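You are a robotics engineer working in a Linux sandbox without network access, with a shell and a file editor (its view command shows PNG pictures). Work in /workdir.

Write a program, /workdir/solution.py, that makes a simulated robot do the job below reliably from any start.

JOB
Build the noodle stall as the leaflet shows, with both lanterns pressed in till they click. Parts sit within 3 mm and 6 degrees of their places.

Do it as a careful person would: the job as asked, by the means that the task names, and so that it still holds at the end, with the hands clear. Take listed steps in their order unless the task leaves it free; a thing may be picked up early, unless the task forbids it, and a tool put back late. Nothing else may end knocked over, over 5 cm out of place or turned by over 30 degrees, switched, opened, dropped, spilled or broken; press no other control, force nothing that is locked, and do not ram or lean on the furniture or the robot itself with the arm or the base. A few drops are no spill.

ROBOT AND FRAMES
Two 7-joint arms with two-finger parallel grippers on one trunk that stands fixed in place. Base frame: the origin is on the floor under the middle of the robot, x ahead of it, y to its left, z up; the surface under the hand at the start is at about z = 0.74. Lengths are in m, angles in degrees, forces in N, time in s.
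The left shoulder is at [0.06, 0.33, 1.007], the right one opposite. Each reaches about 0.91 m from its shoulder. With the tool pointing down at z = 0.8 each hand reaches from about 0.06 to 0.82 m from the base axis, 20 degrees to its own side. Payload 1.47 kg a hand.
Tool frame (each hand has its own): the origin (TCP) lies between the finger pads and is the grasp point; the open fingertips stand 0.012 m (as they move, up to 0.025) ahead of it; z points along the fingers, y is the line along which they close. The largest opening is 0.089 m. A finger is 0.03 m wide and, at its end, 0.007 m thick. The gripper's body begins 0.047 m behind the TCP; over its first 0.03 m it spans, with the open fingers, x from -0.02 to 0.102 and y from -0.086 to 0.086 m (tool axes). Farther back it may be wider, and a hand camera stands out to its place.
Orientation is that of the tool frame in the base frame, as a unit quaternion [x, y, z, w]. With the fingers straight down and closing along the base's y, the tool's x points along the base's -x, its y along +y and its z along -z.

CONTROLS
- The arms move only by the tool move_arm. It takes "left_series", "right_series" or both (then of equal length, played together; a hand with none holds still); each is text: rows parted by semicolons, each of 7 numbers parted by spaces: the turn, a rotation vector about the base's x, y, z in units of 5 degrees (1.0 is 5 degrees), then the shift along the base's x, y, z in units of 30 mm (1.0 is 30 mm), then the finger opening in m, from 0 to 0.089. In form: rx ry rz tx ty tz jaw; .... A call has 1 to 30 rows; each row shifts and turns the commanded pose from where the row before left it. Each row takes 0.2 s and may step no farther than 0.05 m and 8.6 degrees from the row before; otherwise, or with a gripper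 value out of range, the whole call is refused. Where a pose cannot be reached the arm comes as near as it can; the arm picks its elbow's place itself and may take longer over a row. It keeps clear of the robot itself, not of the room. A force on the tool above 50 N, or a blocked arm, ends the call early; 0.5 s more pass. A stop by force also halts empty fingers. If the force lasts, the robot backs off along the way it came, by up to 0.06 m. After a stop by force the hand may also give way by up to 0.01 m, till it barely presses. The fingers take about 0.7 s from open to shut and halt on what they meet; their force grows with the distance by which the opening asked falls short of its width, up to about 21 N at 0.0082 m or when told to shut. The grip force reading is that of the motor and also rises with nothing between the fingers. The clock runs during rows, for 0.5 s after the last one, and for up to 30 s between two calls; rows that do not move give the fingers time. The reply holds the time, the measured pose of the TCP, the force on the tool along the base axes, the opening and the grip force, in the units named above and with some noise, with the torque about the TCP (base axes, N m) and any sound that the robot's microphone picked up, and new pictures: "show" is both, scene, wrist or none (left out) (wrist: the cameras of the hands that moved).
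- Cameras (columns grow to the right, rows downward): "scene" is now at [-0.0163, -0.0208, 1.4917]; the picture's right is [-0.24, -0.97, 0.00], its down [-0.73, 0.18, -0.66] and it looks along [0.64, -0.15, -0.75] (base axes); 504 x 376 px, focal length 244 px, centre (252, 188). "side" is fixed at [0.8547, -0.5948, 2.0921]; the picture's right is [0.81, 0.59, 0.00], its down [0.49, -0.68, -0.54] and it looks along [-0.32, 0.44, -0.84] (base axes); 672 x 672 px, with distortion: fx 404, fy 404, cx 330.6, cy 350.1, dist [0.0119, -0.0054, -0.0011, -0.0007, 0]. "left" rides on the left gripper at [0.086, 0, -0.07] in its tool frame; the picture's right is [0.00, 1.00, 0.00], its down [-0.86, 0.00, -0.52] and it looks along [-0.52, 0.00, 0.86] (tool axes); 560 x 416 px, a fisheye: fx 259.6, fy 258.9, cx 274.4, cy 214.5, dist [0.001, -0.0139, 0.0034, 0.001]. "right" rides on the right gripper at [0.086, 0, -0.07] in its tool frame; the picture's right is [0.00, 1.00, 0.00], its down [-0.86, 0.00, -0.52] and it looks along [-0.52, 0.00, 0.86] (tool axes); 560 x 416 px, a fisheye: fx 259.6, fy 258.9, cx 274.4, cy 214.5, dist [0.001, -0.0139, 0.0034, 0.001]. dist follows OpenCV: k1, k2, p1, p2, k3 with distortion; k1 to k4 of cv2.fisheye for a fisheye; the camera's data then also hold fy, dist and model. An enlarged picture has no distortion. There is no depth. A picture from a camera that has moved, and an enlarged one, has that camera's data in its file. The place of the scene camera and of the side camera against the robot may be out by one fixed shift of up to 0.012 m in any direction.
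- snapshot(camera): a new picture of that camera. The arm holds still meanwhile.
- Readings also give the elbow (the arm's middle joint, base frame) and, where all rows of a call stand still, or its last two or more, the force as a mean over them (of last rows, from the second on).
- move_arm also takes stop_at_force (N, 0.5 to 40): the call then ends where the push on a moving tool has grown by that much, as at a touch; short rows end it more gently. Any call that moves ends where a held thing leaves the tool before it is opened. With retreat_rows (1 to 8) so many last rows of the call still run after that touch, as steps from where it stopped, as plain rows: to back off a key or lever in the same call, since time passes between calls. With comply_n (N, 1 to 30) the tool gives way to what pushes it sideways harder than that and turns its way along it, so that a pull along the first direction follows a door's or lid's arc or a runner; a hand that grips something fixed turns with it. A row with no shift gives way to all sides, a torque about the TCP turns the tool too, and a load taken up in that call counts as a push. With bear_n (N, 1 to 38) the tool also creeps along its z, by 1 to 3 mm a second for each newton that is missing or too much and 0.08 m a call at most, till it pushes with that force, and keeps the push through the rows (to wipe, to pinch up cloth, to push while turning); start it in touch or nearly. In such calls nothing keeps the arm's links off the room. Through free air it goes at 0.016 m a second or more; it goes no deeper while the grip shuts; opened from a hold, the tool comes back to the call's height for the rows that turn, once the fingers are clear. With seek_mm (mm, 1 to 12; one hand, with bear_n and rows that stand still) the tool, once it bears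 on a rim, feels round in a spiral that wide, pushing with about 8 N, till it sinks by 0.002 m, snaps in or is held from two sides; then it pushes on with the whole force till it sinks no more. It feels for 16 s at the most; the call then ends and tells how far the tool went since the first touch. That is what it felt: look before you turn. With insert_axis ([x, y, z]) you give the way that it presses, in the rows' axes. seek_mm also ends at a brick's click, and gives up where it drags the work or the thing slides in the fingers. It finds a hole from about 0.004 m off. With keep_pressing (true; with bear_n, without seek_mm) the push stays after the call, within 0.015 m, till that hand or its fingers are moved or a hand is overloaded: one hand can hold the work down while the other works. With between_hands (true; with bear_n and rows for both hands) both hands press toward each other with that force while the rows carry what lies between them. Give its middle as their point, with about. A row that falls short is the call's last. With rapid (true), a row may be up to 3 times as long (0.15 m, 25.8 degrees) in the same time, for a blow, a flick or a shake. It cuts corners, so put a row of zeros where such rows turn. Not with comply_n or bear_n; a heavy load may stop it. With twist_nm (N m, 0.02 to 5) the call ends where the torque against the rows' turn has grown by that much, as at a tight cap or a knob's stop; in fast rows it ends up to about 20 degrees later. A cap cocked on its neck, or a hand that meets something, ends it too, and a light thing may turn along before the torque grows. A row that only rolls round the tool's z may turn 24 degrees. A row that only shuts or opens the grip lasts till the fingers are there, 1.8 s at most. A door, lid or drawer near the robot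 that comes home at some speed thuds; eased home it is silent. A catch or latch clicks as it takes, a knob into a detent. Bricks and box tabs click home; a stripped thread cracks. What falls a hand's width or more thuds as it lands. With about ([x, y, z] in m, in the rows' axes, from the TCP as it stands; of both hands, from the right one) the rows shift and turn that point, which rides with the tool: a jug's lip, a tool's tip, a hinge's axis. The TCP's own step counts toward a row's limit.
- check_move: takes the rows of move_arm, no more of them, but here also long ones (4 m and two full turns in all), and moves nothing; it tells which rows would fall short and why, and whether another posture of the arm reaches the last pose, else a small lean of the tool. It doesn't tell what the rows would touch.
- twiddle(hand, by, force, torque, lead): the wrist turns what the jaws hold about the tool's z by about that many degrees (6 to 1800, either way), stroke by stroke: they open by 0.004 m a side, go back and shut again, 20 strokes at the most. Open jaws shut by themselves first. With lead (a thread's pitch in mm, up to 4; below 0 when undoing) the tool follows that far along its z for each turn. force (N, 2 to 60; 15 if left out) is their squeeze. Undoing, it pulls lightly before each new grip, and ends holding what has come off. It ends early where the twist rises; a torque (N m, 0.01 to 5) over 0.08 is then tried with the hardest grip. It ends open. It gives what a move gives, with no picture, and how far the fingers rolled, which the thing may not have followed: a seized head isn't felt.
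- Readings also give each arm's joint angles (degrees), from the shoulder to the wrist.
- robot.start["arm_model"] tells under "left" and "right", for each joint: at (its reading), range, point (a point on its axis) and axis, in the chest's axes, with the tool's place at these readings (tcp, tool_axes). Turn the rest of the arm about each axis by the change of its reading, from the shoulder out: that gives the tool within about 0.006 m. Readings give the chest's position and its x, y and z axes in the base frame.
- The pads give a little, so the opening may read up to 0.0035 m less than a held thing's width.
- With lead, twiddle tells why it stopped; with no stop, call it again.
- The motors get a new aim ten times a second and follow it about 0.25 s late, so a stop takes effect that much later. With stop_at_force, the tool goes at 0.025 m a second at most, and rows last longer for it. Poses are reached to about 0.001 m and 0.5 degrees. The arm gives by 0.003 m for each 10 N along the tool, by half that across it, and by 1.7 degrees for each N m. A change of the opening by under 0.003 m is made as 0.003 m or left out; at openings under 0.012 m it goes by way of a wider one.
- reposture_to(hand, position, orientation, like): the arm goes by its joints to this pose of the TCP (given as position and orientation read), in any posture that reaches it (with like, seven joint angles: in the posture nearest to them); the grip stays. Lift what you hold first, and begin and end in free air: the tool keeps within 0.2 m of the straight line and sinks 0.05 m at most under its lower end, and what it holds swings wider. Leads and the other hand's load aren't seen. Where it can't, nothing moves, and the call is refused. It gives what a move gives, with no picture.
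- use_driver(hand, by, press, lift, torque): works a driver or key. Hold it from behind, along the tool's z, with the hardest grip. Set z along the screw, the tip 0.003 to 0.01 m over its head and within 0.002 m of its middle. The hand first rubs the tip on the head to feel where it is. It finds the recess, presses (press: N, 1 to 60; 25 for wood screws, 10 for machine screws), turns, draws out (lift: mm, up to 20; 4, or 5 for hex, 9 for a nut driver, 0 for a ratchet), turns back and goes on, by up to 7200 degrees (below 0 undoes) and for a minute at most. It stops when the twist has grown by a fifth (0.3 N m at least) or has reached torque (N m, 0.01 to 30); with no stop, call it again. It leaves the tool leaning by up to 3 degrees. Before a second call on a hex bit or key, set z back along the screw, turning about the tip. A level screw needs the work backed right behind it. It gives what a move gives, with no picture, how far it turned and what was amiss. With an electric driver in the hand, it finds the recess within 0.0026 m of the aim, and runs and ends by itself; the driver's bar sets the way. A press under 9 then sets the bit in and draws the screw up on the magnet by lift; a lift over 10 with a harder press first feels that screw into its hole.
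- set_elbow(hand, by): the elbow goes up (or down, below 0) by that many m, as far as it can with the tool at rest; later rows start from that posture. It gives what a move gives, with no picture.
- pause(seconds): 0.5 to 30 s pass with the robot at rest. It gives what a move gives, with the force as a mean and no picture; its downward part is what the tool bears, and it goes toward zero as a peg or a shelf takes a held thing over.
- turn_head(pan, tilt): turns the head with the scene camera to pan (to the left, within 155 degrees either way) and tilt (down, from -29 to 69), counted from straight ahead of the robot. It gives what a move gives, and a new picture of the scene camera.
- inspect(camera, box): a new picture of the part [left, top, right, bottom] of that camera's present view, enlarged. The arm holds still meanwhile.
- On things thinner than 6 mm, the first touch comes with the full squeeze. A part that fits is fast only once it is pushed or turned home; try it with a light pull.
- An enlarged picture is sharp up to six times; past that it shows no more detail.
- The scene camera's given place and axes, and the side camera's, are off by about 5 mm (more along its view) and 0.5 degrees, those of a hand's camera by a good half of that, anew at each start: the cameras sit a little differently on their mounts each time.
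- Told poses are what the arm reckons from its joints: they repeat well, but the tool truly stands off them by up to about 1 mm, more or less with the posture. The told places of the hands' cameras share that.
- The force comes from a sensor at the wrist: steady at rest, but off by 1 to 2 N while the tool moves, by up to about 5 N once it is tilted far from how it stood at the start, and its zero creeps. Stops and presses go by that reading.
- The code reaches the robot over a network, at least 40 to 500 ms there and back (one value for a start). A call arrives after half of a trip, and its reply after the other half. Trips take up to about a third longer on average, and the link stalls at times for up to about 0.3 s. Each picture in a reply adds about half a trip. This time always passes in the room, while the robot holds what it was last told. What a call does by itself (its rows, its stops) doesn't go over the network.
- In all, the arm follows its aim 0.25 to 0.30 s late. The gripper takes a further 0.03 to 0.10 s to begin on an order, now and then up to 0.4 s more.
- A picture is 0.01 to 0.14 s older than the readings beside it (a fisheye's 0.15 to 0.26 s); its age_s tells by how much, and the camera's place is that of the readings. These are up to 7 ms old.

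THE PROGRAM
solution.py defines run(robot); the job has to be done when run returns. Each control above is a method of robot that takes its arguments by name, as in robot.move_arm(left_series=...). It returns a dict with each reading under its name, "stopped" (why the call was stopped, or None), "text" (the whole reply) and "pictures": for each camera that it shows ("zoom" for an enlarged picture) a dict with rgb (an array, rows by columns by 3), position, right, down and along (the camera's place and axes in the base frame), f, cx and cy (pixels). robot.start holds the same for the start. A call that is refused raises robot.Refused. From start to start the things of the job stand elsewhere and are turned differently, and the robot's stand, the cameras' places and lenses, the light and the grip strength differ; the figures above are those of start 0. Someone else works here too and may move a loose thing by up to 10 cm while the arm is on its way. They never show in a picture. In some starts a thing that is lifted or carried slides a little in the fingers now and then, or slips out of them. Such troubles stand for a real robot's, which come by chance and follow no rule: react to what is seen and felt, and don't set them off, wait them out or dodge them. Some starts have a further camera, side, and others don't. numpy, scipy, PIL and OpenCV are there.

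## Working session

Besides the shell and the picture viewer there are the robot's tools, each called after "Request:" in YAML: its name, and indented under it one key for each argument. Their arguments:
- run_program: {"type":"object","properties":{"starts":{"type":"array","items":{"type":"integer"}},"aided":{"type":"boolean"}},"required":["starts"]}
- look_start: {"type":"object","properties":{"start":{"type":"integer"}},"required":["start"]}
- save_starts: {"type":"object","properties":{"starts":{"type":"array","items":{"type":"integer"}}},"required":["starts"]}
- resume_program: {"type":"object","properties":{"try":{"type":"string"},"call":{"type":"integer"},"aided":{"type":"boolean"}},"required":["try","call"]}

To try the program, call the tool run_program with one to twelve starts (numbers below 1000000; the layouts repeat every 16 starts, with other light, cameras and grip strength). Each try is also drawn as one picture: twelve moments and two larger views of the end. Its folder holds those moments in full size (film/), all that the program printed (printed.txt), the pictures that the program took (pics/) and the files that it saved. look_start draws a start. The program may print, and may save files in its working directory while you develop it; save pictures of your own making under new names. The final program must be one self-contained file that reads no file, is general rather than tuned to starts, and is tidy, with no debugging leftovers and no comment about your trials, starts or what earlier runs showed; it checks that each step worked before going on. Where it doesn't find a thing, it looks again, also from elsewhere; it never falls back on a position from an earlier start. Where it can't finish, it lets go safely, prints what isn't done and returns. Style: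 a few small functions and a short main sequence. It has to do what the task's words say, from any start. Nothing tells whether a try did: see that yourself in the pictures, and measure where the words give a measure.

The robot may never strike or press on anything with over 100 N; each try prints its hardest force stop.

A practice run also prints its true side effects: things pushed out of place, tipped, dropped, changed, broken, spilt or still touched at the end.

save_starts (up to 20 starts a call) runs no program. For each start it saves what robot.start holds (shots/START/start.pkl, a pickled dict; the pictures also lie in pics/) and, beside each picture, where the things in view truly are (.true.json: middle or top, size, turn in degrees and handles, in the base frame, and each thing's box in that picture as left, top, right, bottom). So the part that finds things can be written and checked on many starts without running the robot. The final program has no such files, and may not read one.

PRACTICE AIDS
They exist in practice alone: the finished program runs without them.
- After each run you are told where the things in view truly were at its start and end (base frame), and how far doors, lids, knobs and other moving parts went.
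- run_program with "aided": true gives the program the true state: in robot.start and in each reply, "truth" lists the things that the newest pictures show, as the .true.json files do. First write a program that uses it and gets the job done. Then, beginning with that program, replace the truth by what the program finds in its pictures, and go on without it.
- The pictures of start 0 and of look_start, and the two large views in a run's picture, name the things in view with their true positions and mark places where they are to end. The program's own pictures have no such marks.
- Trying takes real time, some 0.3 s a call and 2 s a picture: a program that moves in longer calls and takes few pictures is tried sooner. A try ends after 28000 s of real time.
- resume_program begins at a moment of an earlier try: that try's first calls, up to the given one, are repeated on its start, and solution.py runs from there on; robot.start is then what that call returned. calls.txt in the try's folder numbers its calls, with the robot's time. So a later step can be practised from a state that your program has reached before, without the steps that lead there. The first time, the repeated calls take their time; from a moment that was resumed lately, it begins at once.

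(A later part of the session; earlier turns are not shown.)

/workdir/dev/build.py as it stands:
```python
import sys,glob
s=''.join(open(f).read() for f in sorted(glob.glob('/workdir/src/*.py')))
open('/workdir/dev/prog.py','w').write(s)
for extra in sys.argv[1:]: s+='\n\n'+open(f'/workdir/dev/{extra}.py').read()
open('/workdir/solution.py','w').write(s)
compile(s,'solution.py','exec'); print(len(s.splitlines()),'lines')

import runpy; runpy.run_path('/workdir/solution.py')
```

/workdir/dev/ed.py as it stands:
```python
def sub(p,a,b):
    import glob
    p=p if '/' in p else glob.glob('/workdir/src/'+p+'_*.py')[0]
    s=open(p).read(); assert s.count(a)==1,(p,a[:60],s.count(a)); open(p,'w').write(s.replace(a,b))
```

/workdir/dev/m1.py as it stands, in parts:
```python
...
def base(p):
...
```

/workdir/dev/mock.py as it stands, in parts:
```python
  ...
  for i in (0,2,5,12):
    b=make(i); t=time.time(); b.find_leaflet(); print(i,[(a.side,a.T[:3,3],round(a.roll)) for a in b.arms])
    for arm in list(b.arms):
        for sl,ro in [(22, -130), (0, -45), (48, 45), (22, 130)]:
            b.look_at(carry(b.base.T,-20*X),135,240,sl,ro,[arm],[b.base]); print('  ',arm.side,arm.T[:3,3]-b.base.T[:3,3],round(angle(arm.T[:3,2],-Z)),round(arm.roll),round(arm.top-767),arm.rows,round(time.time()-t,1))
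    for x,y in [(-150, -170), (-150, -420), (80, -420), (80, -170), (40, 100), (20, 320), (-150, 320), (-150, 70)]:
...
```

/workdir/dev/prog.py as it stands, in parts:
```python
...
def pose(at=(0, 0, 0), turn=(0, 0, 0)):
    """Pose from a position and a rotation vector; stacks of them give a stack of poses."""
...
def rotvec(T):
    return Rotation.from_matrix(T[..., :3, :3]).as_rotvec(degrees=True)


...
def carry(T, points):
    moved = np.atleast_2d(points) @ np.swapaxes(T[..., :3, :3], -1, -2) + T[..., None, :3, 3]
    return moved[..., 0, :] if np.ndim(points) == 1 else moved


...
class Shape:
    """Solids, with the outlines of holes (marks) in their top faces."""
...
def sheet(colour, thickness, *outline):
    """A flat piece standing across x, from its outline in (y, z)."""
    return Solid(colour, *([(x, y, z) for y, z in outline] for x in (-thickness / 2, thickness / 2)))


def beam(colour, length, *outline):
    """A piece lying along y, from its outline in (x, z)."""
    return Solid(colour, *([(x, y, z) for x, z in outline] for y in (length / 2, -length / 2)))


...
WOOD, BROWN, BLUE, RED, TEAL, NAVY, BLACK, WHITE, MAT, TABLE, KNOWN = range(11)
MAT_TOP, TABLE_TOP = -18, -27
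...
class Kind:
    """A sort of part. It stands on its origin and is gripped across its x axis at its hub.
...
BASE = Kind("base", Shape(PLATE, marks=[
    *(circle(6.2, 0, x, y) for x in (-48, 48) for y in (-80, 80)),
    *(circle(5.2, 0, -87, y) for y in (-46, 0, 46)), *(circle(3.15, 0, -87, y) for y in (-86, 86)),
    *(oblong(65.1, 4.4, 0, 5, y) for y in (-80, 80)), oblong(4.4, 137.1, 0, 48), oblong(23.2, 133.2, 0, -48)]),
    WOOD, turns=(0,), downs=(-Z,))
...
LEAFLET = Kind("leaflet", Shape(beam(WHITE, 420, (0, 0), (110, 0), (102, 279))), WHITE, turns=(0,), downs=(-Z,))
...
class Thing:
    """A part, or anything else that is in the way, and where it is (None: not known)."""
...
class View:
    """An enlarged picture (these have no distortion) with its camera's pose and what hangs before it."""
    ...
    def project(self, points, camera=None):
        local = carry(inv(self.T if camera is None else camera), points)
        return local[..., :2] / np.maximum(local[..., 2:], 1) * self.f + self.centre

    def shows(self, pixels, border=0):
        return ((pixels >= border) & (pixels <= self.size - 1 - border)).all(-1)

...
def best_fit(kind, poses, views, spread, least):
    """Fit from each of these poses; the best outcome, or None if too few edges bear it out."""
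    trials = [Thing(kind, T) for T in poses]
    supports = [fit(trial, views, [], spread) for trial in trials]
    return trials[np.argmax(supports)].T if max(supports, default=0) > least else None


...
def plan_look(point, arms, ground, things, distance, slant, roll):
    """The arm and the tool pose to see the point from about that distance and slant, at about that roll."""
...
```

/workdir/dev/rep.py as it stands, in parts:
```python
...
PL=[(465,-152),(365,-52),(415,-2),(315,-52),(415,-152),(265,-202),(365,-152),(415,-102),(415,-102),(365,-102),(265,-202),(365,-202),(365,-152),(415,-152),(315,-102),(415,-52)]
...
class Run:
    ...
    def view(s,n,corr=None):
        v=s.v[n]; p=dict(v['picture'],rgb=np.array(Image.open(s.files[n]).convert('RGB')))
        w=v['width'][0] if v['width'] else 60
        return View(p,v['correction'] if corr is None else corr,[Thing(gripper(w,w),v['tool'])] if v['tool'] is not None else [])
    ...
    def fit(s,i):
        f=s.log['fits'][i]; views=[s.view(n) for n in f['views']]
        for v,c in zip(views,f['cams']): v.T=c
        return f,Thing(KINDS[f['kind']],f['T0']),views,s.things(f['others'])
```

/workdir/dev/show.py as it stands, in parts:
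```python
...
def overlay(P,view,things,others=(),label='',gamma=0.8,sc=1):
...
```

View /workdir/v.png

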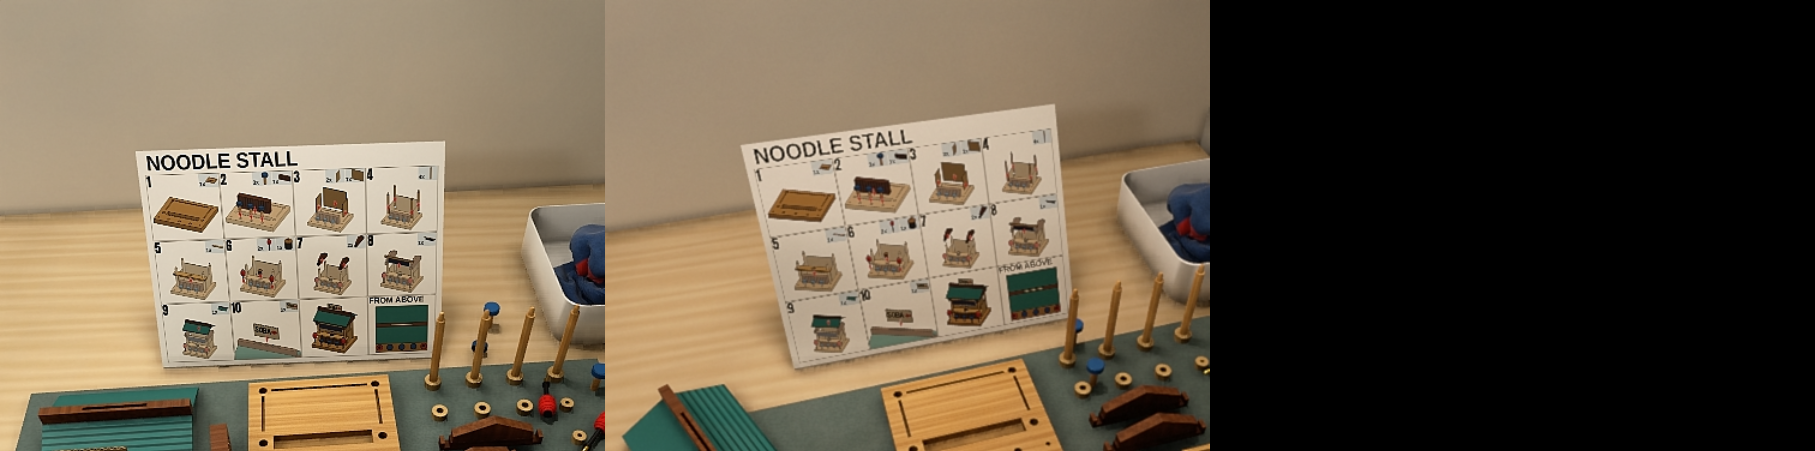

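```bash
cd /workdir/dev && cat > t5.py <<'E'
from rep import *
from scipy.optimize import least_squares
C={'010_start2':np.array([(163,367),(432,358),(445,141),(136,151)])/1.2,'010_start12':(np.array([(795,368),(1077,321),(1055,104),(741,145)])-(605,0))/1.2}
for name,c in C.items():
    r=Run(name); v=r.view(1)
    def pts(p):
        x,y,yaw,w,h,lean=p
        return carry(r.true@pose((x,y,-27),yaw*Z)@pose(turn=lean*Y),np.array([(0,w/2,0),(0,-w/2,0),(0,-w/2,h),(0,w/2,h)]))
    s=least_squares(lambda p:(v.project(pts(p))-c).ravel(),[150,0,0,420,297,20]); print(name,s.x,s.fun)
    t=Thing(BASE,r.true.copy()); print(fit(t,[v],[],(8,8,5,0,0,4)), (inv(r.true)@t.T)[:3,3])
E
python3 t5.py; python3 - <<'E'
import json
j=json.load(open('/workdir/shots/2/000_scene.true.json')) if False else None
import glob; print(glob.glob('/workdir/shots/2/*'),glob.glob('/workdir/shots/2/pics/*'))
E
```

```text
010_start2 [120.55  10.83  -1.14 407.06 300.67  25.09] [ 1.2  -0.28  1.58  0.19 -1.35  1.29 -1.08 -1.19]
1.0 [ -2.02 -15.15  -3.5 ]
010_start12 [167.57  -6.31  -2.34 424.18 304.99  31.47] [-0.83  1.35 -0.6  -1.15  0.42  0.45  0.87 -0.67]
0.9957446808510638 [13.67 -4.03  1.26]
['/workdir/shots/2/start.pkl', '/workdir/shots/2/pics'] ['/workdir/shots/2/pics/000_scene.png', '/workdir/shots/2/pics/000_left.json', '/workdir/shots/2/pics/000_left.png', '/workdir/shots/2/pics/000_side.true.json', '/workdir/shots/2/pics/000_scene.json', '/workdir/shots/2/pics/000_scene.true.json', '/workdir/shots/2/pics/000_right.true.json', '/workdir/shots/2/pics/000_right.png', '/workdir/shots/2/pics/000_left.true.json', '/workdir/shots/2/pics/000_side.json', '/workdir/shots/2/pics/000_right.json', '/workdir/shots/2/pics/000_side.png']
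```

```bash
cd /workdir/dev && cat > t6.py <<'E'
from rep import *
ims=[]
L=Kind("leaflet", Shape(beam(WHITE, 420, (0, 0), (130, 0), (125.5, 269))), WHITE, turns=(0,), downs=(-Z,))
for i in range(16):
    st=pickle.load(open(f'/workdir/shots/{i}/start.pkl','rb')); v=View(st['pictures']['scene'])
    true=pose((*(np.array(PL[i])+(210.2,-4.7)),767)); b=Thing(BASE,true.copy()); s=fit(b,[v],[],(8,8,5,0,0,1))
    t0=time.time()
    tr=[Thing(L,b.T@pose((x,y,-27),a*Z)) for x in (130,190) for y in (-40,0,40) for a in (-5,5)]
    su=[fit(t,[v],[],(25,20,2,0,2,5)) for t in tr]; t=tr[np.argmax(su)]; D=inv(b.T)@t.T
    print(i,round(s,2),np.sort(su)[-3:],D[:3,3],rotvec(D),round(time.time()-t0,1))
    c=v.project(carry(t.T,(60,0,130))).astype(int); im=overlay(P,v,[t],sc=2); x0=max(0,2*c[0]-170); y0=max(0,2*c[1]-120); ims.append(im[y0:y0+240,x0:x0+340])
sheet(ims,4)
E
python3 t6.py
```

```text
0 0.91 [0.83 0.85 0.85] [170.45 -67.47 -26.7 ] [0.02 0.49 6.74] 0.2
1 0.9 [0.66 0.82 0.84] [181.32  50.47 -27.44] [0.02 0.4  8.28] 0.1
2 0.89 [0.88 0.88 0.88] [138.36  20.06 -27.24] [-0.01  0.4  -0.4 ] 0.1
3 0.93 [0.57 0.59 0.61] [185.29  14.55 -27.08] [ 0.02  0.26 10.89] 0.1
4 0.89 [0.81 0.83 0.83] [198.46 -31.39 -26.93] [-0.11 -0.54 12.51] 0.1
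5 0.92 [0.77 0.78 0.8 ] [168.2   98.98 -26.45] [ 0.02 -0.11 -6.29] 0.1
6 0.86 [0.67 0.72 0.73] [173.48  -3.79 -27.47] [-0.01 -0.14  3.76] 0.1
7 0.97 [0.9  0.91 0.91] [164.08 -32.29 -27.37] [-0.03  0.87 -0.29] 0.1
8 0.87 [0.79 0.8  0.81] [178.33  38.98 -27.88] [ 0.03  0.73 10.97] 0.1
9 0.87 [0.76 0.77 0.78] [161.21  16.8  -27.41] [0.05 1.17 2.98] 0.1
10 0.89 [0.83 0.85 0.89] [143.64  26.44 -27.55] [-0.02  0.71 -1.  ] 0.1
11 0.84 [0.63 0.7  0.71] [158.03  90.76 -26.71] [-0.02 -0.42  7.07] 0.1
12 0.91 [0.69 0.71 0.71] [173.21  -4.47 -27.85] [-0.03  0.53 -1.07] 0.1
13 0.92 [0.82 0.82 0.83] [102.7   63.75 -27.26] [-0.01  0.08 -0.83] 0.1
14 0.93 [0.68 0.71 0.77] [119.15 -22.99 -27.79] [-0.02 -0.4   7.13] 0.2
15 0.93 [0.91 0.91 0.93] [174.08 -22.4  -27.11] [ 0.13  2.5  -0.87] 0.1
```

View /workdir/v.png

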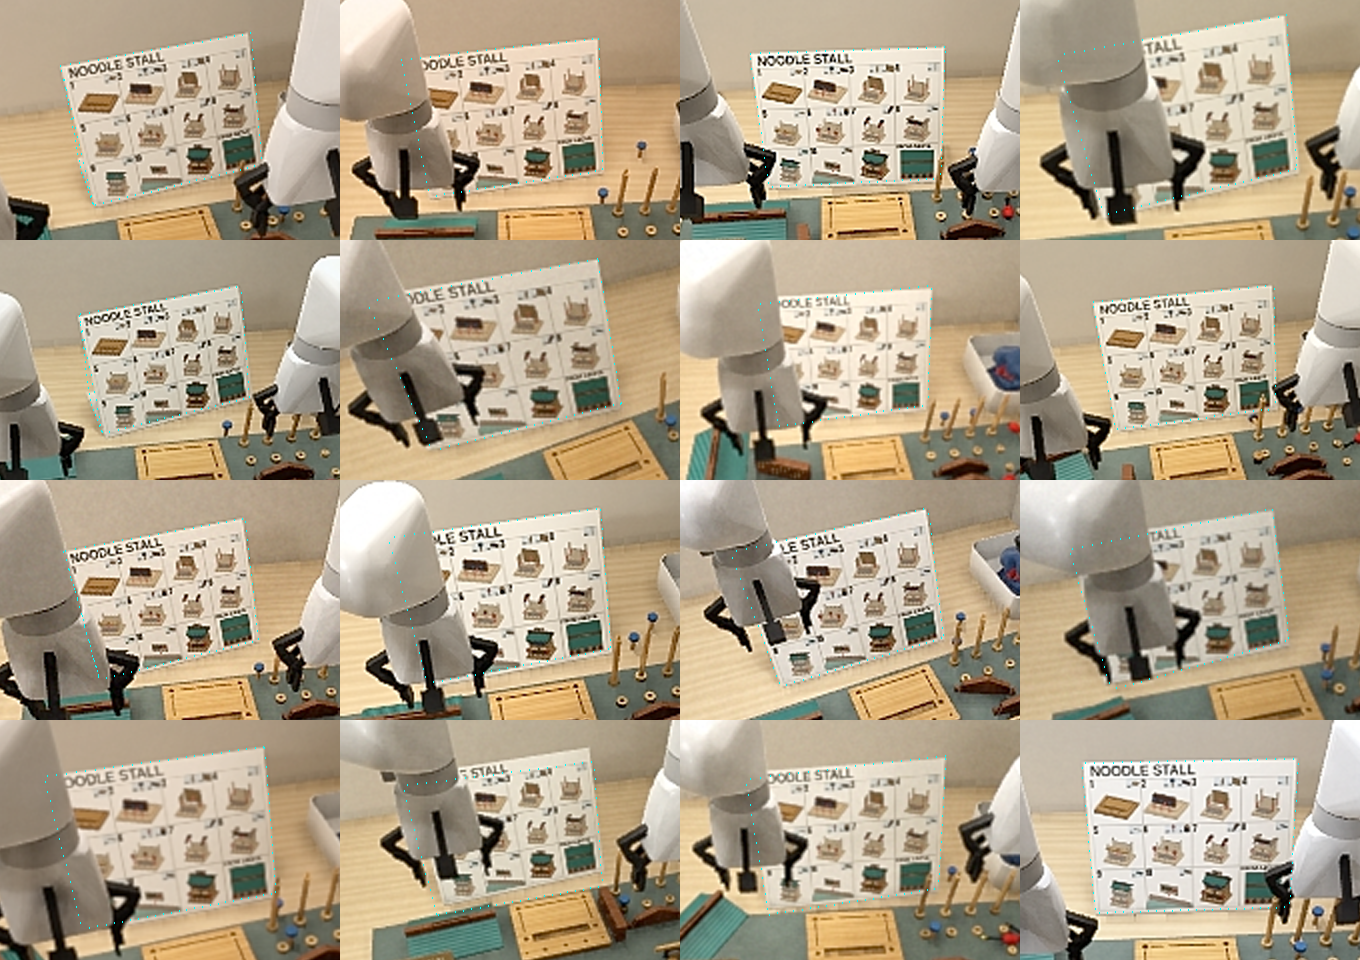

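```bash
cd /workdir/dev && cat > p.py <<'E'
from ed import sub
sub('b','beam(WHITE, 420, (0, 0), (110, 0), (102, 279))','beam(WHITE, 420, (0, 0), (130, 0), (125.5, 269))')
sub('c','(BROWN, 0.7, -0.55), (BROWN, 0.95, -0.55)','(BROWN, 0.56, -0.52), (BROWN, 0.85, -0.6)')
sub('c','(RED, 1.7, -0.2), (BLUE, -0.7, 0.45)','(RED, 1.7, -0.3), (BLUE, -0.55, 0.38)')
sub('e','def plan_look(point, arms, ground, things, distance, slant, roll):','def plan_look(point, arms, ground, things, distance, slant, roll, aside):')
sub('e','cameras[:, :3, 2] - 0.14 * cameras[:, :3, 1])','cameras[:, :3, :3] @ (aside, -0.14, 1))')
sub('f','roll=None, arms=None, past=()):','roll=None, aside=0, arms=None, past=()):')
sub('f','distance, slant, roll)\n        arm.jaw','distance, slant, roll, aside)\n        arm.jaw')
sub('f','''        self.leaflet.T = self.base.T @ pose((135, -10, TABLE_TOP))
''','''        poses = [self.base.T @ pose((x, y, TABLE_TOP), yaw * Z)
                 for x, y, yaw in product((120, 180), (-50, 0, 50, 100), (-4, 4, 12))]
        self.leaflet.T = best_fit(LEAFLET, poses, [view], (25, 20, 2, 0, 1, 5), 0.5)
''')
sub('f','looks = [(22, -130), (0, -45), (48, 45), (22, 130)]','looks = [(30, -125, 0.5), (20, -60, -0.5), (25, 0, 0.5), (48, 60, 0), (30, 125, -0.5)]')
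sub('f','for slant, roll in looks:','for slant, roll, aside in looks:')
sub('f','slant, roll, [arm], [self.base])','slant, roll, aside, [arm], [self.base])')
sub('f','for _ in range(3):\n            fit(self.base','for _ in range(2):\n            fit(self.base')
E
python3 p.py && python3 build.py debug && sed -i 's/for sl,ro in .*/for sl,ro,a in [(30, -125, 0.5), (20, -60, -0.5), (25, 0, 0.5), (48, 60, 0), (30, 125, -0.5)]:/; s/sl,ro,\[arm\]/sl,ro,a,[arm]/; s/b.find_leaflet();/[b.park(a) for a in list(b.arms)];/' mock.py && python3 mock.py
```

```text
1033 lines
0 [('left', array([ 243.3,  580.1, 1027.1]), 84), ('right', array([ 243.3, -579.9, 1027.1]), -84)]
   left [-122.6   25.5  127.7] 0 -118 260 61 0.6
   left [-98.4 -75.  126.6] 25 -41 128 81 0.9
   left [-21.6 102.6 130.2] 12 -23 130 93 1.1
   left [-87.8  -6.4 134.5] 25 59 134 113 1.4
   left [-72.   93.9 127.6] 0 114 134 124 1.6
   right [-94.7 -76.3 127.9] 0 -124 260 49 2.1
   right [ 53.4 -28.7 146.5] 12 -60 146 63 2.3
   right [-48.8  74.  146.5] 12 -2 146 77 2.6
   right [-17.5 -71.2 133.3] 25 62 146 95 2.8
   right [-122.2   28.7  128. ] 0 127 133 106 3.1
  s right [-165.8 -197.9  226.1] 0 117;  s right [-177.6 -436.3  226.1] 0 119;  s right [  36.  -405.6  223.3] 12 120;  s right [  34.8 -179.6  223.3] 12 109;  s right [  5.6  69.1 223.3] 12 100;  s right [-52.3 292.4 213.6] 25 112;  s right [-176.9  292.4  224.9] 12 113;  s right [-149.7   37.9  226.1] 0 114;
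2 [('left', array([ 243.3,  579.9, 1027. ]), 84), ('right', array([ 338.1, -467. , 1027. ]), -86)]
   left [-127.4   -1.6  127.5] 0 -128 260 56 0.5
   left [-18.5 -88.2 140.4] 12 -54 140 72 0.8
   left [  4.7  93.8 135.6] 12 1 140 83 1.1
   left [-77.9 -39.2 133.7] 25 58 136 102 1.3
   left [-71.5  92.1 127.9] 0 124 134 113 1.6
   right [-71.5 -94.  128. ] 0 -125 260 43 2.0
   right [ 61.1 -16.7 143.9] 12 -65 144 57 2.3
   right [-61.2  66.5 147.5] 12 -1 147 71 2.5
   right [-15.7 -69.3 134.1] 25 59 147 90 2.8
   right [-125.9    2.4  127.9] 0 127 134 101 3.1
  s right [-157.4 -200.2  226. ] 0 122;  s right [-171.5 -442.4  226. ] 0 118;  s right [  58.5 -442.4  226. ] 0 124;  s right [  35.3 -178.7  223.3] 12 125;  s right [ -2.2  68.9 221.6] 12 129;  s left [ 21.1 288.2 225.8] 0 85;  s left [-148.9  288.2  225.8] 0 83;  s left [-165.    41.9  225.8] 0 84;
5 [('left', array([ 243.3,  579.9, 1027. ]), 84), ('right', array([ 243.3, -580.1, 1027. ]), 96)]
   left [-113.3   51.1  127.7] 0 -118 260 63 0.4
   left [-64.  -78.  140.2] 12 -45 140 79 0.6
   left [ 30.   90.4 130.2] 12 -4 140 91 0.7
   left [-79.9 -36.5 133.5] 25 60 133 110 0.9
   left [-45.3 103.7 127.6] 0 115 133 121 1.1
   right [-94.1 -76.2 127.9] 0 -127 260 57 1.4
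   right [ 53.8 -29.3 146.7] 12 -60 147 71 1.6
   right [-48.9  73.4 146.4] 12 -1 147 85 1.7
   right [ 13.4 -62.6 133.5] 25 62 146 104 1.9
   right [-126.7    1.7  128.2] 0 113 134 114 2.1
  s right [-172.5 -192.2  226.2] 0 119;  s right [-180.6 -428.   226.2] 0 113;  s right [  52.5 -435.6  226.2] 0 116;  s right [  64.  -197.3  226.2] 0 111;  s right [ 39.8  68.4 226.2] 0 113;  s right [ 28.  289.4 226.2] 0 118;  s right [-134.4  292.5  226.2] 0 116;  s right [-150.2   38.4  226.2] 0 121;
12 [('left', array([ 243.3,  580. , 1026.9]), 84), ('right', array([ 243.3, -580. , 1026.9]), 96)]
   left [-123.4   25.7  127.9] 0 -125 260 62 0.4
   left [-98.4 -74.2 126.3] 25 -54 128 82 0.6
   left [ 30.5  90.2 130.4] 12 8 130 94 0.7
   left [-88.6  -5.5 134.2] 25 62 134 113 0.9
   left [-45.4 103.4 127.5] 0 126 134 124 1.1
   right [-92.7 -76.5 128.8] 0 -122 260 52 1.4
   right [ 58.6 -45.  140.9] 12 -67 141 66 1.6
   right [-49.9  72.2 147. ] 12 0 147 80 1.8
   right [-19.3 -70.3 134.3] 25 59 147 98 2.0
   right [-98.   16.4 147.3] 12 120 147 109 2.1
  s right [-166.4 -195.8  226.6] 0 116;  s right [-177.1 -434.2  226.6] 0 112;  s right [  57.5 -440.7  226.6] 0 110;  s right [  70.9 -199.2  226.6] 0 102;  s right [ 46.7  70.2 226.6] 0 98;  s right [  3.4 276.  223.5] 12 87;  s right [-124.2  303.6  226.6] 0 81;  s right [-129.3   47.5  226.6] 0 75;
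```

Request:
run_program:
  starts: [7,12,0,3]

```text
start 7: the program ran to its end; ended at 126 s after 51 calls; force stops 0; side effects: none; picture: runs/012_start7/film.png
truly, at the start (base frame, m): stall post middle [0.68, -0.272, 0.817], turned -90.0 degrees; stall post middle [0.68, -0.332, 0.817], turned -90.0 degrees; stall post middle [0.68, -0.392, 0.817], turned -90.0 degrees; stall post middle [0.68, -0.452, 0.817], turned -90.0 degrees; peg stool middle [0.735, -0.281, 0.753], turned 82.0 degrees; peg stool middle [0.768, -0.408, 0.761], turned 139.0 degrees; peg stool middle [0.666, -0.546, 0.761], turned 54.0 degrees; menu wall middle [0.51, 0.193, 0.803], turned -90.0 degrees; window wall middle [0.462, 0.243, 0.788], turned -90.0 degrees; window wall middle [0.462, 0.143, 0.788], turned -90.0 degrees; counter block middle [0.545, 0.052, 0.775], turned 174.0 degrees; counter plank middle [0.415, -0.102, 0.762], turned -90.0 degrees; noodle pot middle [0.606, -0.251, 0.764], turned 56.0 degrees; gable beam middle [0.565, -0.332, 0.774], turned 0.0 degrees; gable beam middle [0.515, -0.332, 0.774], turned 0.0 degrees; shop curtain middle [0.462, -0.377, 0.77], turned -90.0 degrees
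truly, at the end (base frame, m): stall post middle [0.68, -0.272, 0.817], turned -90.0 degrees; stall post middle [0.68, -0.332, 0.817], turned -90.0 degrees; stall post middle [0.68, -0.392, 0.817], turned -90.0 degrees; stall post middle [0.68, -0.452, 0.817], turned -90.0 degrees; peg stool middle [0.735, -0.281, 0.753], turned 82.0 degrees; peg stool middle [0.768, -0.408, 0.761], turned 139.0 degrees; peg stool middle [0.666, -0.546, 0.761], turned 54.0 degrees; menu wall middle [0.51, 0.193, 0.803], turned -90.0 degrees; window wall middle [0.462, 0.243, 0.788], turned -90.0 degrees; window wall middle [0.462, 0.143, 0.788], turned -90.0 degrees; counter block middle [0.545, 0.052, 0.775], turned 174.0 degrees; counter plank middle [0.415, -0.102, 0.762], turned -90.0 degrees; noodle pot middle [0.606, -0.251, 0.764], turned 56.0 degrees; gable beam middle [0.565, -0.332, 0.774], turned 0.0 degrees; gable beam middle [0.515, -0.332, 0.774], turned 0.0 degrees; shop curtain middle [0.462, -0.377, 0.77], turned -90.0 degrees

start 12: the program ran to its end; ended at 129 s after 55 calls; force stops 0; side effects: none; picture: runs/012_start12/film.png
truly, at the start (base frame, m): stall post middle [0.63, -0.322, 0.817], turned -90.0 degrees; stall post middle [0.63, -0.382, 0.817], turned -90.0 degrees; stall post middle [0.63, -0.442, 0.817], turned -90.0 degrees; stall post middle [0.63, -0.502, 0.817], turned -90.0 degrees; peg stool middle [0.663, -0.343, 0.77], turned -86.0 degrees; peg stool middle [0.581, -0.342, 0.77], turned 70.0 degrees; peg stool middle [0.443, -0.547, 0.77], turned -152.0 degrees; menu wall middle [0.46, 0.143, 0.803], turned -90.0 degrees; window wall middle [0.412, 0.193, 0.788], turned -90.0 degrees; window wall middle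 [0.412, 0.093, 0.788], turned -90.0 degrees; counter block middle [0.417, -0.183, 0.775], turned 93.0 degrees; counter plank middle [0.365, -0.152, 0.762], turned -90.0 degrees; noodle pot middle [0.312, -0.287, 0.751], turned 87.0 degrees; gable beam middle [0.515, -0.382, 0.774], turned 0.0 degrees; gable beam middle [0.465, -0.382, 0.774], turned 0.0 degrees; shop curtain middle [0.412, -0.427, 0.77], turned -90.0 degrees
truly, at the end (base frame, m): stall post middle [0.63, -0.322, 0.817], turned -90.0 degrees; stall post middle [0.63, -0.382, 0.817], turned -90.0 degrees; stall post middle [0.63, -0.442, 0.817], turned -90.0 degrees; stall post middle [0.63, -0.502, 0.817], turned -90.0 degrees; peg stool middle [0.663, -0.343, 0.77], turned -86.0 degrees; peg stool middle [0.581, -0.342, 0.77], turned 70.0 degrees; peg stool middle [0.443, -0.547, 0.77], turned -152.0 degrees; menu wall middle [0.46, 0.143, 0.803], turned -90.0 degrees; window wall middle [0.412, 0.193, 0.788], turned -90.0 degrees; window wall middle [0.412, 0.093, 0.788], turned -90.0 degrees; counter block middle [0.417, -0.183, 0.775], turned 93.0 degrees; counter plank middle [0.365, -0.152, 0.762], turned -90.0 degrees; noodle pot middle [0.312, -0.287, 0.751], turned 87.0 degrees; gable beam middle [0.515, -0.382, 0.774], turned 0.0 degrees; gable beam middle [0.465, -0.382, 0.774], turned 0.0 degrees; shop curtain middle [0.412, -0.427, 0.77], turned -90.0 degrees

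start 0: the program ran to its end; ended at 124 s after 51 calls; force stops 0; side effects: none; picture: runs/012_start0/film.png
truly, at the start (base frame, m): stall post middle [0.73, -0.322, 0.817], turned -90.0 degrees; stall post middle [0.73, -0.382, 0.817], turned -90.0 degrees; stall post middle [0.73, -0.442, 0.817], turned -90.0 degrees; stall post middle [0.73, -0.502, 0.817], turned -90.0 degrees; peg stool middle [0.672, -0.404, 0.77], turned -91.0 degrees; peg stool middle [0.778, -0.344, 0.761], turned -42.0 degrees; peg stool middle [0.553, -0.587, 0.761], turned -111.0 degrees; menu wall middle [0.56, 0.143, 0.803], turned -90.0 degrees; window wall middle [0.512, 0.193, 0.788], turned -90.0 degrees; window wall middle [0.512, 0.093, 0.788], turned -90.0 degrees; counter block middle [0.541, -0.13, 0.775], turned 89.0 degrees; counter plank middle [0.465, -0.152, 0.762], turned -90.0 degrees; noodle pot middle [0.417, -0.136, 0.755], turned 30.0 degrees; gable beam middle [0.596, -0.364, 0.774], turned 151.0 degrees; gable beam middle [0.448, -0.363, 0.774], turned -26.0 degrees; shop curtain middle [0.512, -0.427, 0.77], turned -90.0 degrees
truly, at the end (base frame, m): stall post middle [0.73, -0.322, 0.817], turned -90.0 degrees; stall post middle [0.73, -0.382, 0.817], turned -90.0 degrees; stall post middle [0.73, -0.442, 0.817], turned -90.0 degrees; stall post middle [0.73, -0.502, 0.817], turned -90.0 degrees; peg stool middle [0.672, -0.404, 0.77], turned -91.0 degrees; peg stool middle [0.778, -0.344, 0.761], turned -42.0 degrees; peg stool middle [0.553, -0.587, 0.761], turned -111.0 degrees; menu wall middle [0.56, 0.143, 0.803], turned -90.0 degrees; window wall middle [0.512, 0.193, 0.788], turned -90.0 degrees; window wall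 middle [0.512, 0.093, 0.788], turned -90.0 degrees; counter block middle [0.541, -0.13, 0.775], turned 89.0 degrees; counter plank middle [0.465, -0.152, 0.762], turned -90.0 degrees; noodle pot middle [0.417, -0.136, 0.755], turned 30.0 degrees; gable beam middle [0.596, -0.364, 0.774], turned 151.0 degrees; gable beam middle [0.448, -0.363, 0.774], turned -26.0 degrees; shop curtain middle [0.512, -0.427, 0.77], turned -90.0 degrees

start 3: the program ran to its end; ended at 136 s after 50 calls; force stops 0; side effects: none; picture: runs/012_start3/film.png
truly, at the start (base frame, m): stall post middle [0.58, -0.222, 0.817], turned -90.0 degrees; stall post middle [0.58, -0.282, 0.817], turned -90.0 degrees; stall post middle [0.58, -0.342, 0.817], turned -90.0 degrees; stall post middle [0.58, -0.402, 0.817], turned -90.0 degrees; peg stool middle [0.521, -0.301, 0.77], turned -50.0 degrees; peg stool middle [0.633, -0.327, 0.761], turned 75.0 degrees; peg stool middle [0.413, -0.498, 0.749], turned 172.0 degrees; menu wall middle [0.41, 0.243, 0.803], turned -90.0 degrees; window wall middle [0.362, 0.293, 0.788], turned -90.0 degrees; window wall middle [0.362, 0.193, 0.788], turned -90.0 degrees; counter block middle [0.374, -0.052, 0.775], turned -90.0 degrees; counter plank middle [0.315, -0.052, 0.762], turned -90.0 degrees; noodle pot middle [0.299, -0.392, 0.764], turned -163.0 degrees; gable beam middle [0.465, -0.282, 0.774], turned 0.0 degrees; gable beam middle [0.32, -0.277, 0.774], turned -5.0 degrees; shop curtain middle [0.362, -0.327, 0.77], turned -90.0 degrees
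truly, at the end (base frame, m): stall post middle [0.58, -0.222, 0.817], turned -90.0 degrees; stall post middle [0.58, -0.282, 0.817], turned -90.0 degrees; stall post middle [0.58, -0.342, 0.817], turned -90.0 degrees; stall post middle [0.58, -0.402, 0.817], turned -90.0 degrees; peg stool middle [0.521, -0.301, 0.77], turned -50.0 degrees; peg stool middle [0.633, -0.327, 0.761], turned 75.0 degrees; peg stool middle [0.413, -0.498, 0.749], turned 172.0 degrees; menu wall middle [0.41, 0.243, 0.803], turned -90.0 degrees; window wall middle [0.362, 0.293, 0.788], turned -90.0 degrees; window wall middle [0.362, 0.193, 0.788], turned -90.0 degrees; counter block middle [0.374, -0.052, 0.775], turned -90.0 degrees; counter plank middle [0.315, -0.052, 0.762], turned -90.0 degrees; noodle pot middle [0.299, -0.392, 0.764], turned -163.0 degrees; gable beam middle [0.465, -0.282, 0.774], turned 0.0 degrees; gable beam middle [0.32, -0.277, 0.774], turned -5.0 degrees; shop curtain middle [0.362, -0.327, 0.77], turned -90.0 degrees
```

```bash
cd /workdir && for s in 7 12 0 3; do echo == $s; grep -v "^.*fit#" runs/012_start$s/debug.txt | sed 's/\[12, 13, 14, 15, 16, 17, 18, 19\]//'; cat runs/012_start$s/printed.txt | tail -5; done
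```

```text
== 7
[46|39] calibrated right [0.59 1.88 0.82] [-0.02  0.07  0.25] base [ 624.65 -108.17  768.24] [-0.07  0.07 -0.04] mount [ 86.5  -0.5 -70.1]
[56|45]     elbow right [106.9  142.02  45.33] -> [45.38 43.26  5.88] [-27.7, -35.0, -17.3, 137.1, -10.2, 76.8, 95.3]
[84|68] calibrated left [ 1.22 -0.57  2.25] [-0.24 -0.04 -0.18] base [ 624.25 -106.86  766.75] [-0.14  0.12  0.06] mount [ 86.4   0.3 -70. ]
[100|79]     elbow left [ 140.36 -209.44   95.78] -> [ 37.72 -30.84   3.66] [-36.2, -34.7, -13.4, 137.2, -7.8, 77.0, 104.4]
[126|104]   find#0 roof  [ 37.22 349.3  -16.2 ] tilt 0.4 yaw 18.0
[126|111]   find#1 counter block  [-79.93 158.12 -16.81] tilt 0.6 yaw 83.4
[126|118]   find#2 gable beam  [-110.54 -225.51  -17.88] tilt 0.5 yaw -0.1
[126|124]   find#3 gable beam  [ -60.53 -225.49  -18.07] tilt 0.2 yaw -0.1
[126|127]   find#4 lantern  [ -21.03 -350.63  -17.91] tilt 79.2 yaw -106.9
[126|131]   find#5 lantern  [ -51.14 -482.67  -24.65] tilt 82.3 yaw 95.9
[126|137]   find#6 stool  [  40.39 -438.84  -27.1 ] tilt 0.6 yaw -25.7
[126|143]   find#7 stool  [  89.5  -177.71  -18.86] tilt 82.7 yaw 56.1
[126|148]   find#8 stool  False
[126|154]   find#9 pot  [ -19.53 -145.59  -17.24] tilt 2.7 yaw 28.7
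[126|154] end
== 12
[47|40] calibrated right [1.   5.22 4.1 ] [0.07 0.09 0.19] base [ 574.72 -157.08  767.28] [-0.03  0.01  0.02] mount [ 87.7   -0.52 -69.1 ]
[82|68] calibrated left [1.75 3.12 2.79] [-0.2  -0.37 -0.21] base [ 575.42 -156.93  767.1 ] [-0.09 -0.02 -0.07] mount [ 86.56   0.47 -70.07]
[99|79]     elbow left [ 138.53 -191.06   82.89] -> [ 43.38 -35.68   4.91] [-34.0, -34.9, -15.7, 137.3, -9.2, 76.9, 105.2]
[128|106]   find#0 roof  [ 24.8  330.37 -17.17] tilt 0.3 yaw -66.4
[128|114]   find#1 counter block  [-158.72  -26.56  -18.07] tilt 0.6 yaw 3.5
[128|121]   find#2 gable beam  [-110.21 -225.54  -18.72] tilt 0.3 yaw -0.0
[128|128]   find#3 gable beam  [ -59.94 -225.59  -18.92] tilt 0.5 yaw 0.1
[128|131]   find#4 lantern  [ -19.85 -343.2   -16.12] tilt 81.1 yaw -128.8
[128|134]   find#5 lantern  False
[128|142]   find#6 stool  [   5.44 -185.18  -17.38] tilt 0.9 yaw -19.4
[128|150]   find#7 stool  [-131.46 -391.09  -18.09] tilt 0.8 yaw -22.7
[128|155]   find#8 stool  [  87.71 -185.62  -17.85] tilt 0.8 yaw 12.8
[128|160]   find#9 pot  [196.65 -82.03 -16.83] tilt 88.0 yaw 59.0
[128|160] end
== 0
[12|7]     elbow right [-78.14 157.73  44.12] -> [-15.06  52.96   4.08] [34.9, -30.7, -16.9, 125.9, -8.5, 83.7, -159.0]
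[45|37] calibrated right [-0.34 -0.59 -1.37] [-0.02  0.23  0.  ] base [ 675.58 -155.91  768.23] [0.06 0.05 0.01] mount [ 85.6    0.21 -69.9 ]
[54|42]     elbow right [126.18 151.38  55.92] -> [43.79 36.65  5.01] [-33.7, -34.8, -15.7, 137.1, -9.0, 76.9, 105.3]
[82|65] calibrated left [3.53 0.07 1.05] [ 0.4   0.05 -0.49] base [ 674.75 -156.27  767.78] [0.13 0.04 0.05] mount [ 86.3   -0.76 -70.2 ]
[98|75]     elbow left [ 135.91 -190.08   81.56] -> [ 42.65 -36.85   4.55] [-33.2, -34.5, -15.7, 137.0, -9.1, 76.9, 105.9]
[124|99]   find#0 roof  [ 22.36 309.91 -18.53] tilt 0.4 yaw -84.7
[124|103]   find#1 counter block  [-134.     27.22  -17.98] tilt 0.4 yaw -1.4
[124|109]   find#2 gable beam  [-226.22 -205.08  -17.24] tilt 0.4 yaw -25.2
[124|116]   find#3 gable beam  [ -78.6  -206.67  -17.23] tilt 0.6 yaw -29.1
[124|118]   find#4 lantern  [-122.57 -259.    -13.2 ] tilt 82.0 yaw -129.5
[124|121]   find#5 lantern  [ 108.68 -452.04  -21.72] tilt 82.5 yaw 125.4
[124|127]   find#6 stool  [  -3.06 -246.99  -15.73] tilt 1.1 yaw -7.3
[124|133]   find#7 stool  [-122.34 -429.6   -24.4 ] tilt 0.5 yaw -26.7
[124|138]   find#8 stool  False
[124|147]   find#9 pot  [-258.39   21.51  -25.47] tilt 2.4 yaw -34.6
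[124|147] end
== 3
[49|42] calibrated right [-1.4   2.92  0.09] [0.01 0.26 0.03] base [524.45 -56.7  768.64] [ 0.07  0.1  -0.13] mount [ 86.6   0.2 -69.8]
[86|70] calibrated left [ 0.67  0.76 -0.56] [-0.03  0.2   0.26] base [525.18 -56.34 766.69] [ 0.1   0.07 -0.  ] mount [ 85.96   0.36 -69.97]
[110|86]     elbow left [ 133.12 -171.14   69.47] -> [ 40.21 -32.11   4.45] [-35.6, -34.5, -14.4, 136.4, -8.4, 77.3, 104.3]
[136|110]   find#0 roof  [  4.08 274.5  -16.36] tilt 0.4 yaw -0.2
[136|117]   find#1 counter block  [-152.43    5.81  -16.52] tilt 1.5 yaw 0.1
[136|124]   find#2 gable beam  [ -60.95 -224.57  -16.23] tilt 0.9 yaw -0.0
[136|131]   find#3 gable beam  [-204.45 -219.92  -15.82] tilt 0.6 yaw -5.2
[136|134]   find#4 lantern  [-146.86 -371.51  -12.5 ] tilt 82.2 yaw -8.9
[136|137]   find#5 lantern  [  -8.31 -356.3   -14.08] tilt 80.6 yaw -92.4
[136|145]   find#6 stool  [ 107.14 -270.41  -25.52] tilt 0.3 yaw -13.0
[136|152]   find#7 stool  [  -3.48 -244.02  -16.85] tilt 0.8 yaw -14.8
[136|156]   find#8 stool  [-107.41 -421.1   -21.76] tilt 76.9 yaw -72.6
[136|160]   find#9 pot  [-226.1  -335.52  -16.88] tilt 1.5 yaw -16.9
[136|160] end
```

```bash
cd /workdir/dev && cat > t7.py <<'E'
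from rep import *
ims=[]
for name,p in (('012_start7',(143,-301,-10)),('012_start12',(-263,-130,-15)),('012_start0',(103,-187,0)),('012_start12',(20,-400,0))):
    r=Run(name); w=carry(r.true,p); row=[]
    for n in range(12,20):
        v=r.view(n); u=v.project(w).astype(int)
        if v.shows(u,0):
            R_=50 if p[1]!=-400 else 150
            for im in (v.rgb.astype(np.uint8),LUT[v.names]):
                im=cv2.copyMakeBorder(im,R_,R_,R_,R_,0); row.append(cv2.resize(im[u[1]:u[1]+2*R_,u[0]:u[0]+2*R_],(200,200),interpolation=cv2.INTER_CUBIC))
            print(name,n,u)
    ims+=(row+[np.zeros((200,200,3),np.uint8)]*8)[:8]
sheet(ims,8)
E
python3 t7.py
```

```text
012_start7 12 [550 254]
012_start7 13 [172 483]
012_start7 14 [218 436]
012_start7 15 [213 231]
012_start12 12 [278 420]
012_start12 13 [  3 138]
012_start12 16 [ 55 434]
012_start12 18 [ 54 478]
012_start12 19 [179 443]
012_start0 12 [480 238]
012_start0 13 [271 518]
012_start0 14 [295 489]
012_start0 15 [226 343]
012_start12 12 [520 313]
012_start12 13 [410 253]
012_start12 14 [227 346]
012_start12 15 [245 477]
012_start12 16 [210 555]
012_start12 19 [297 559]
```

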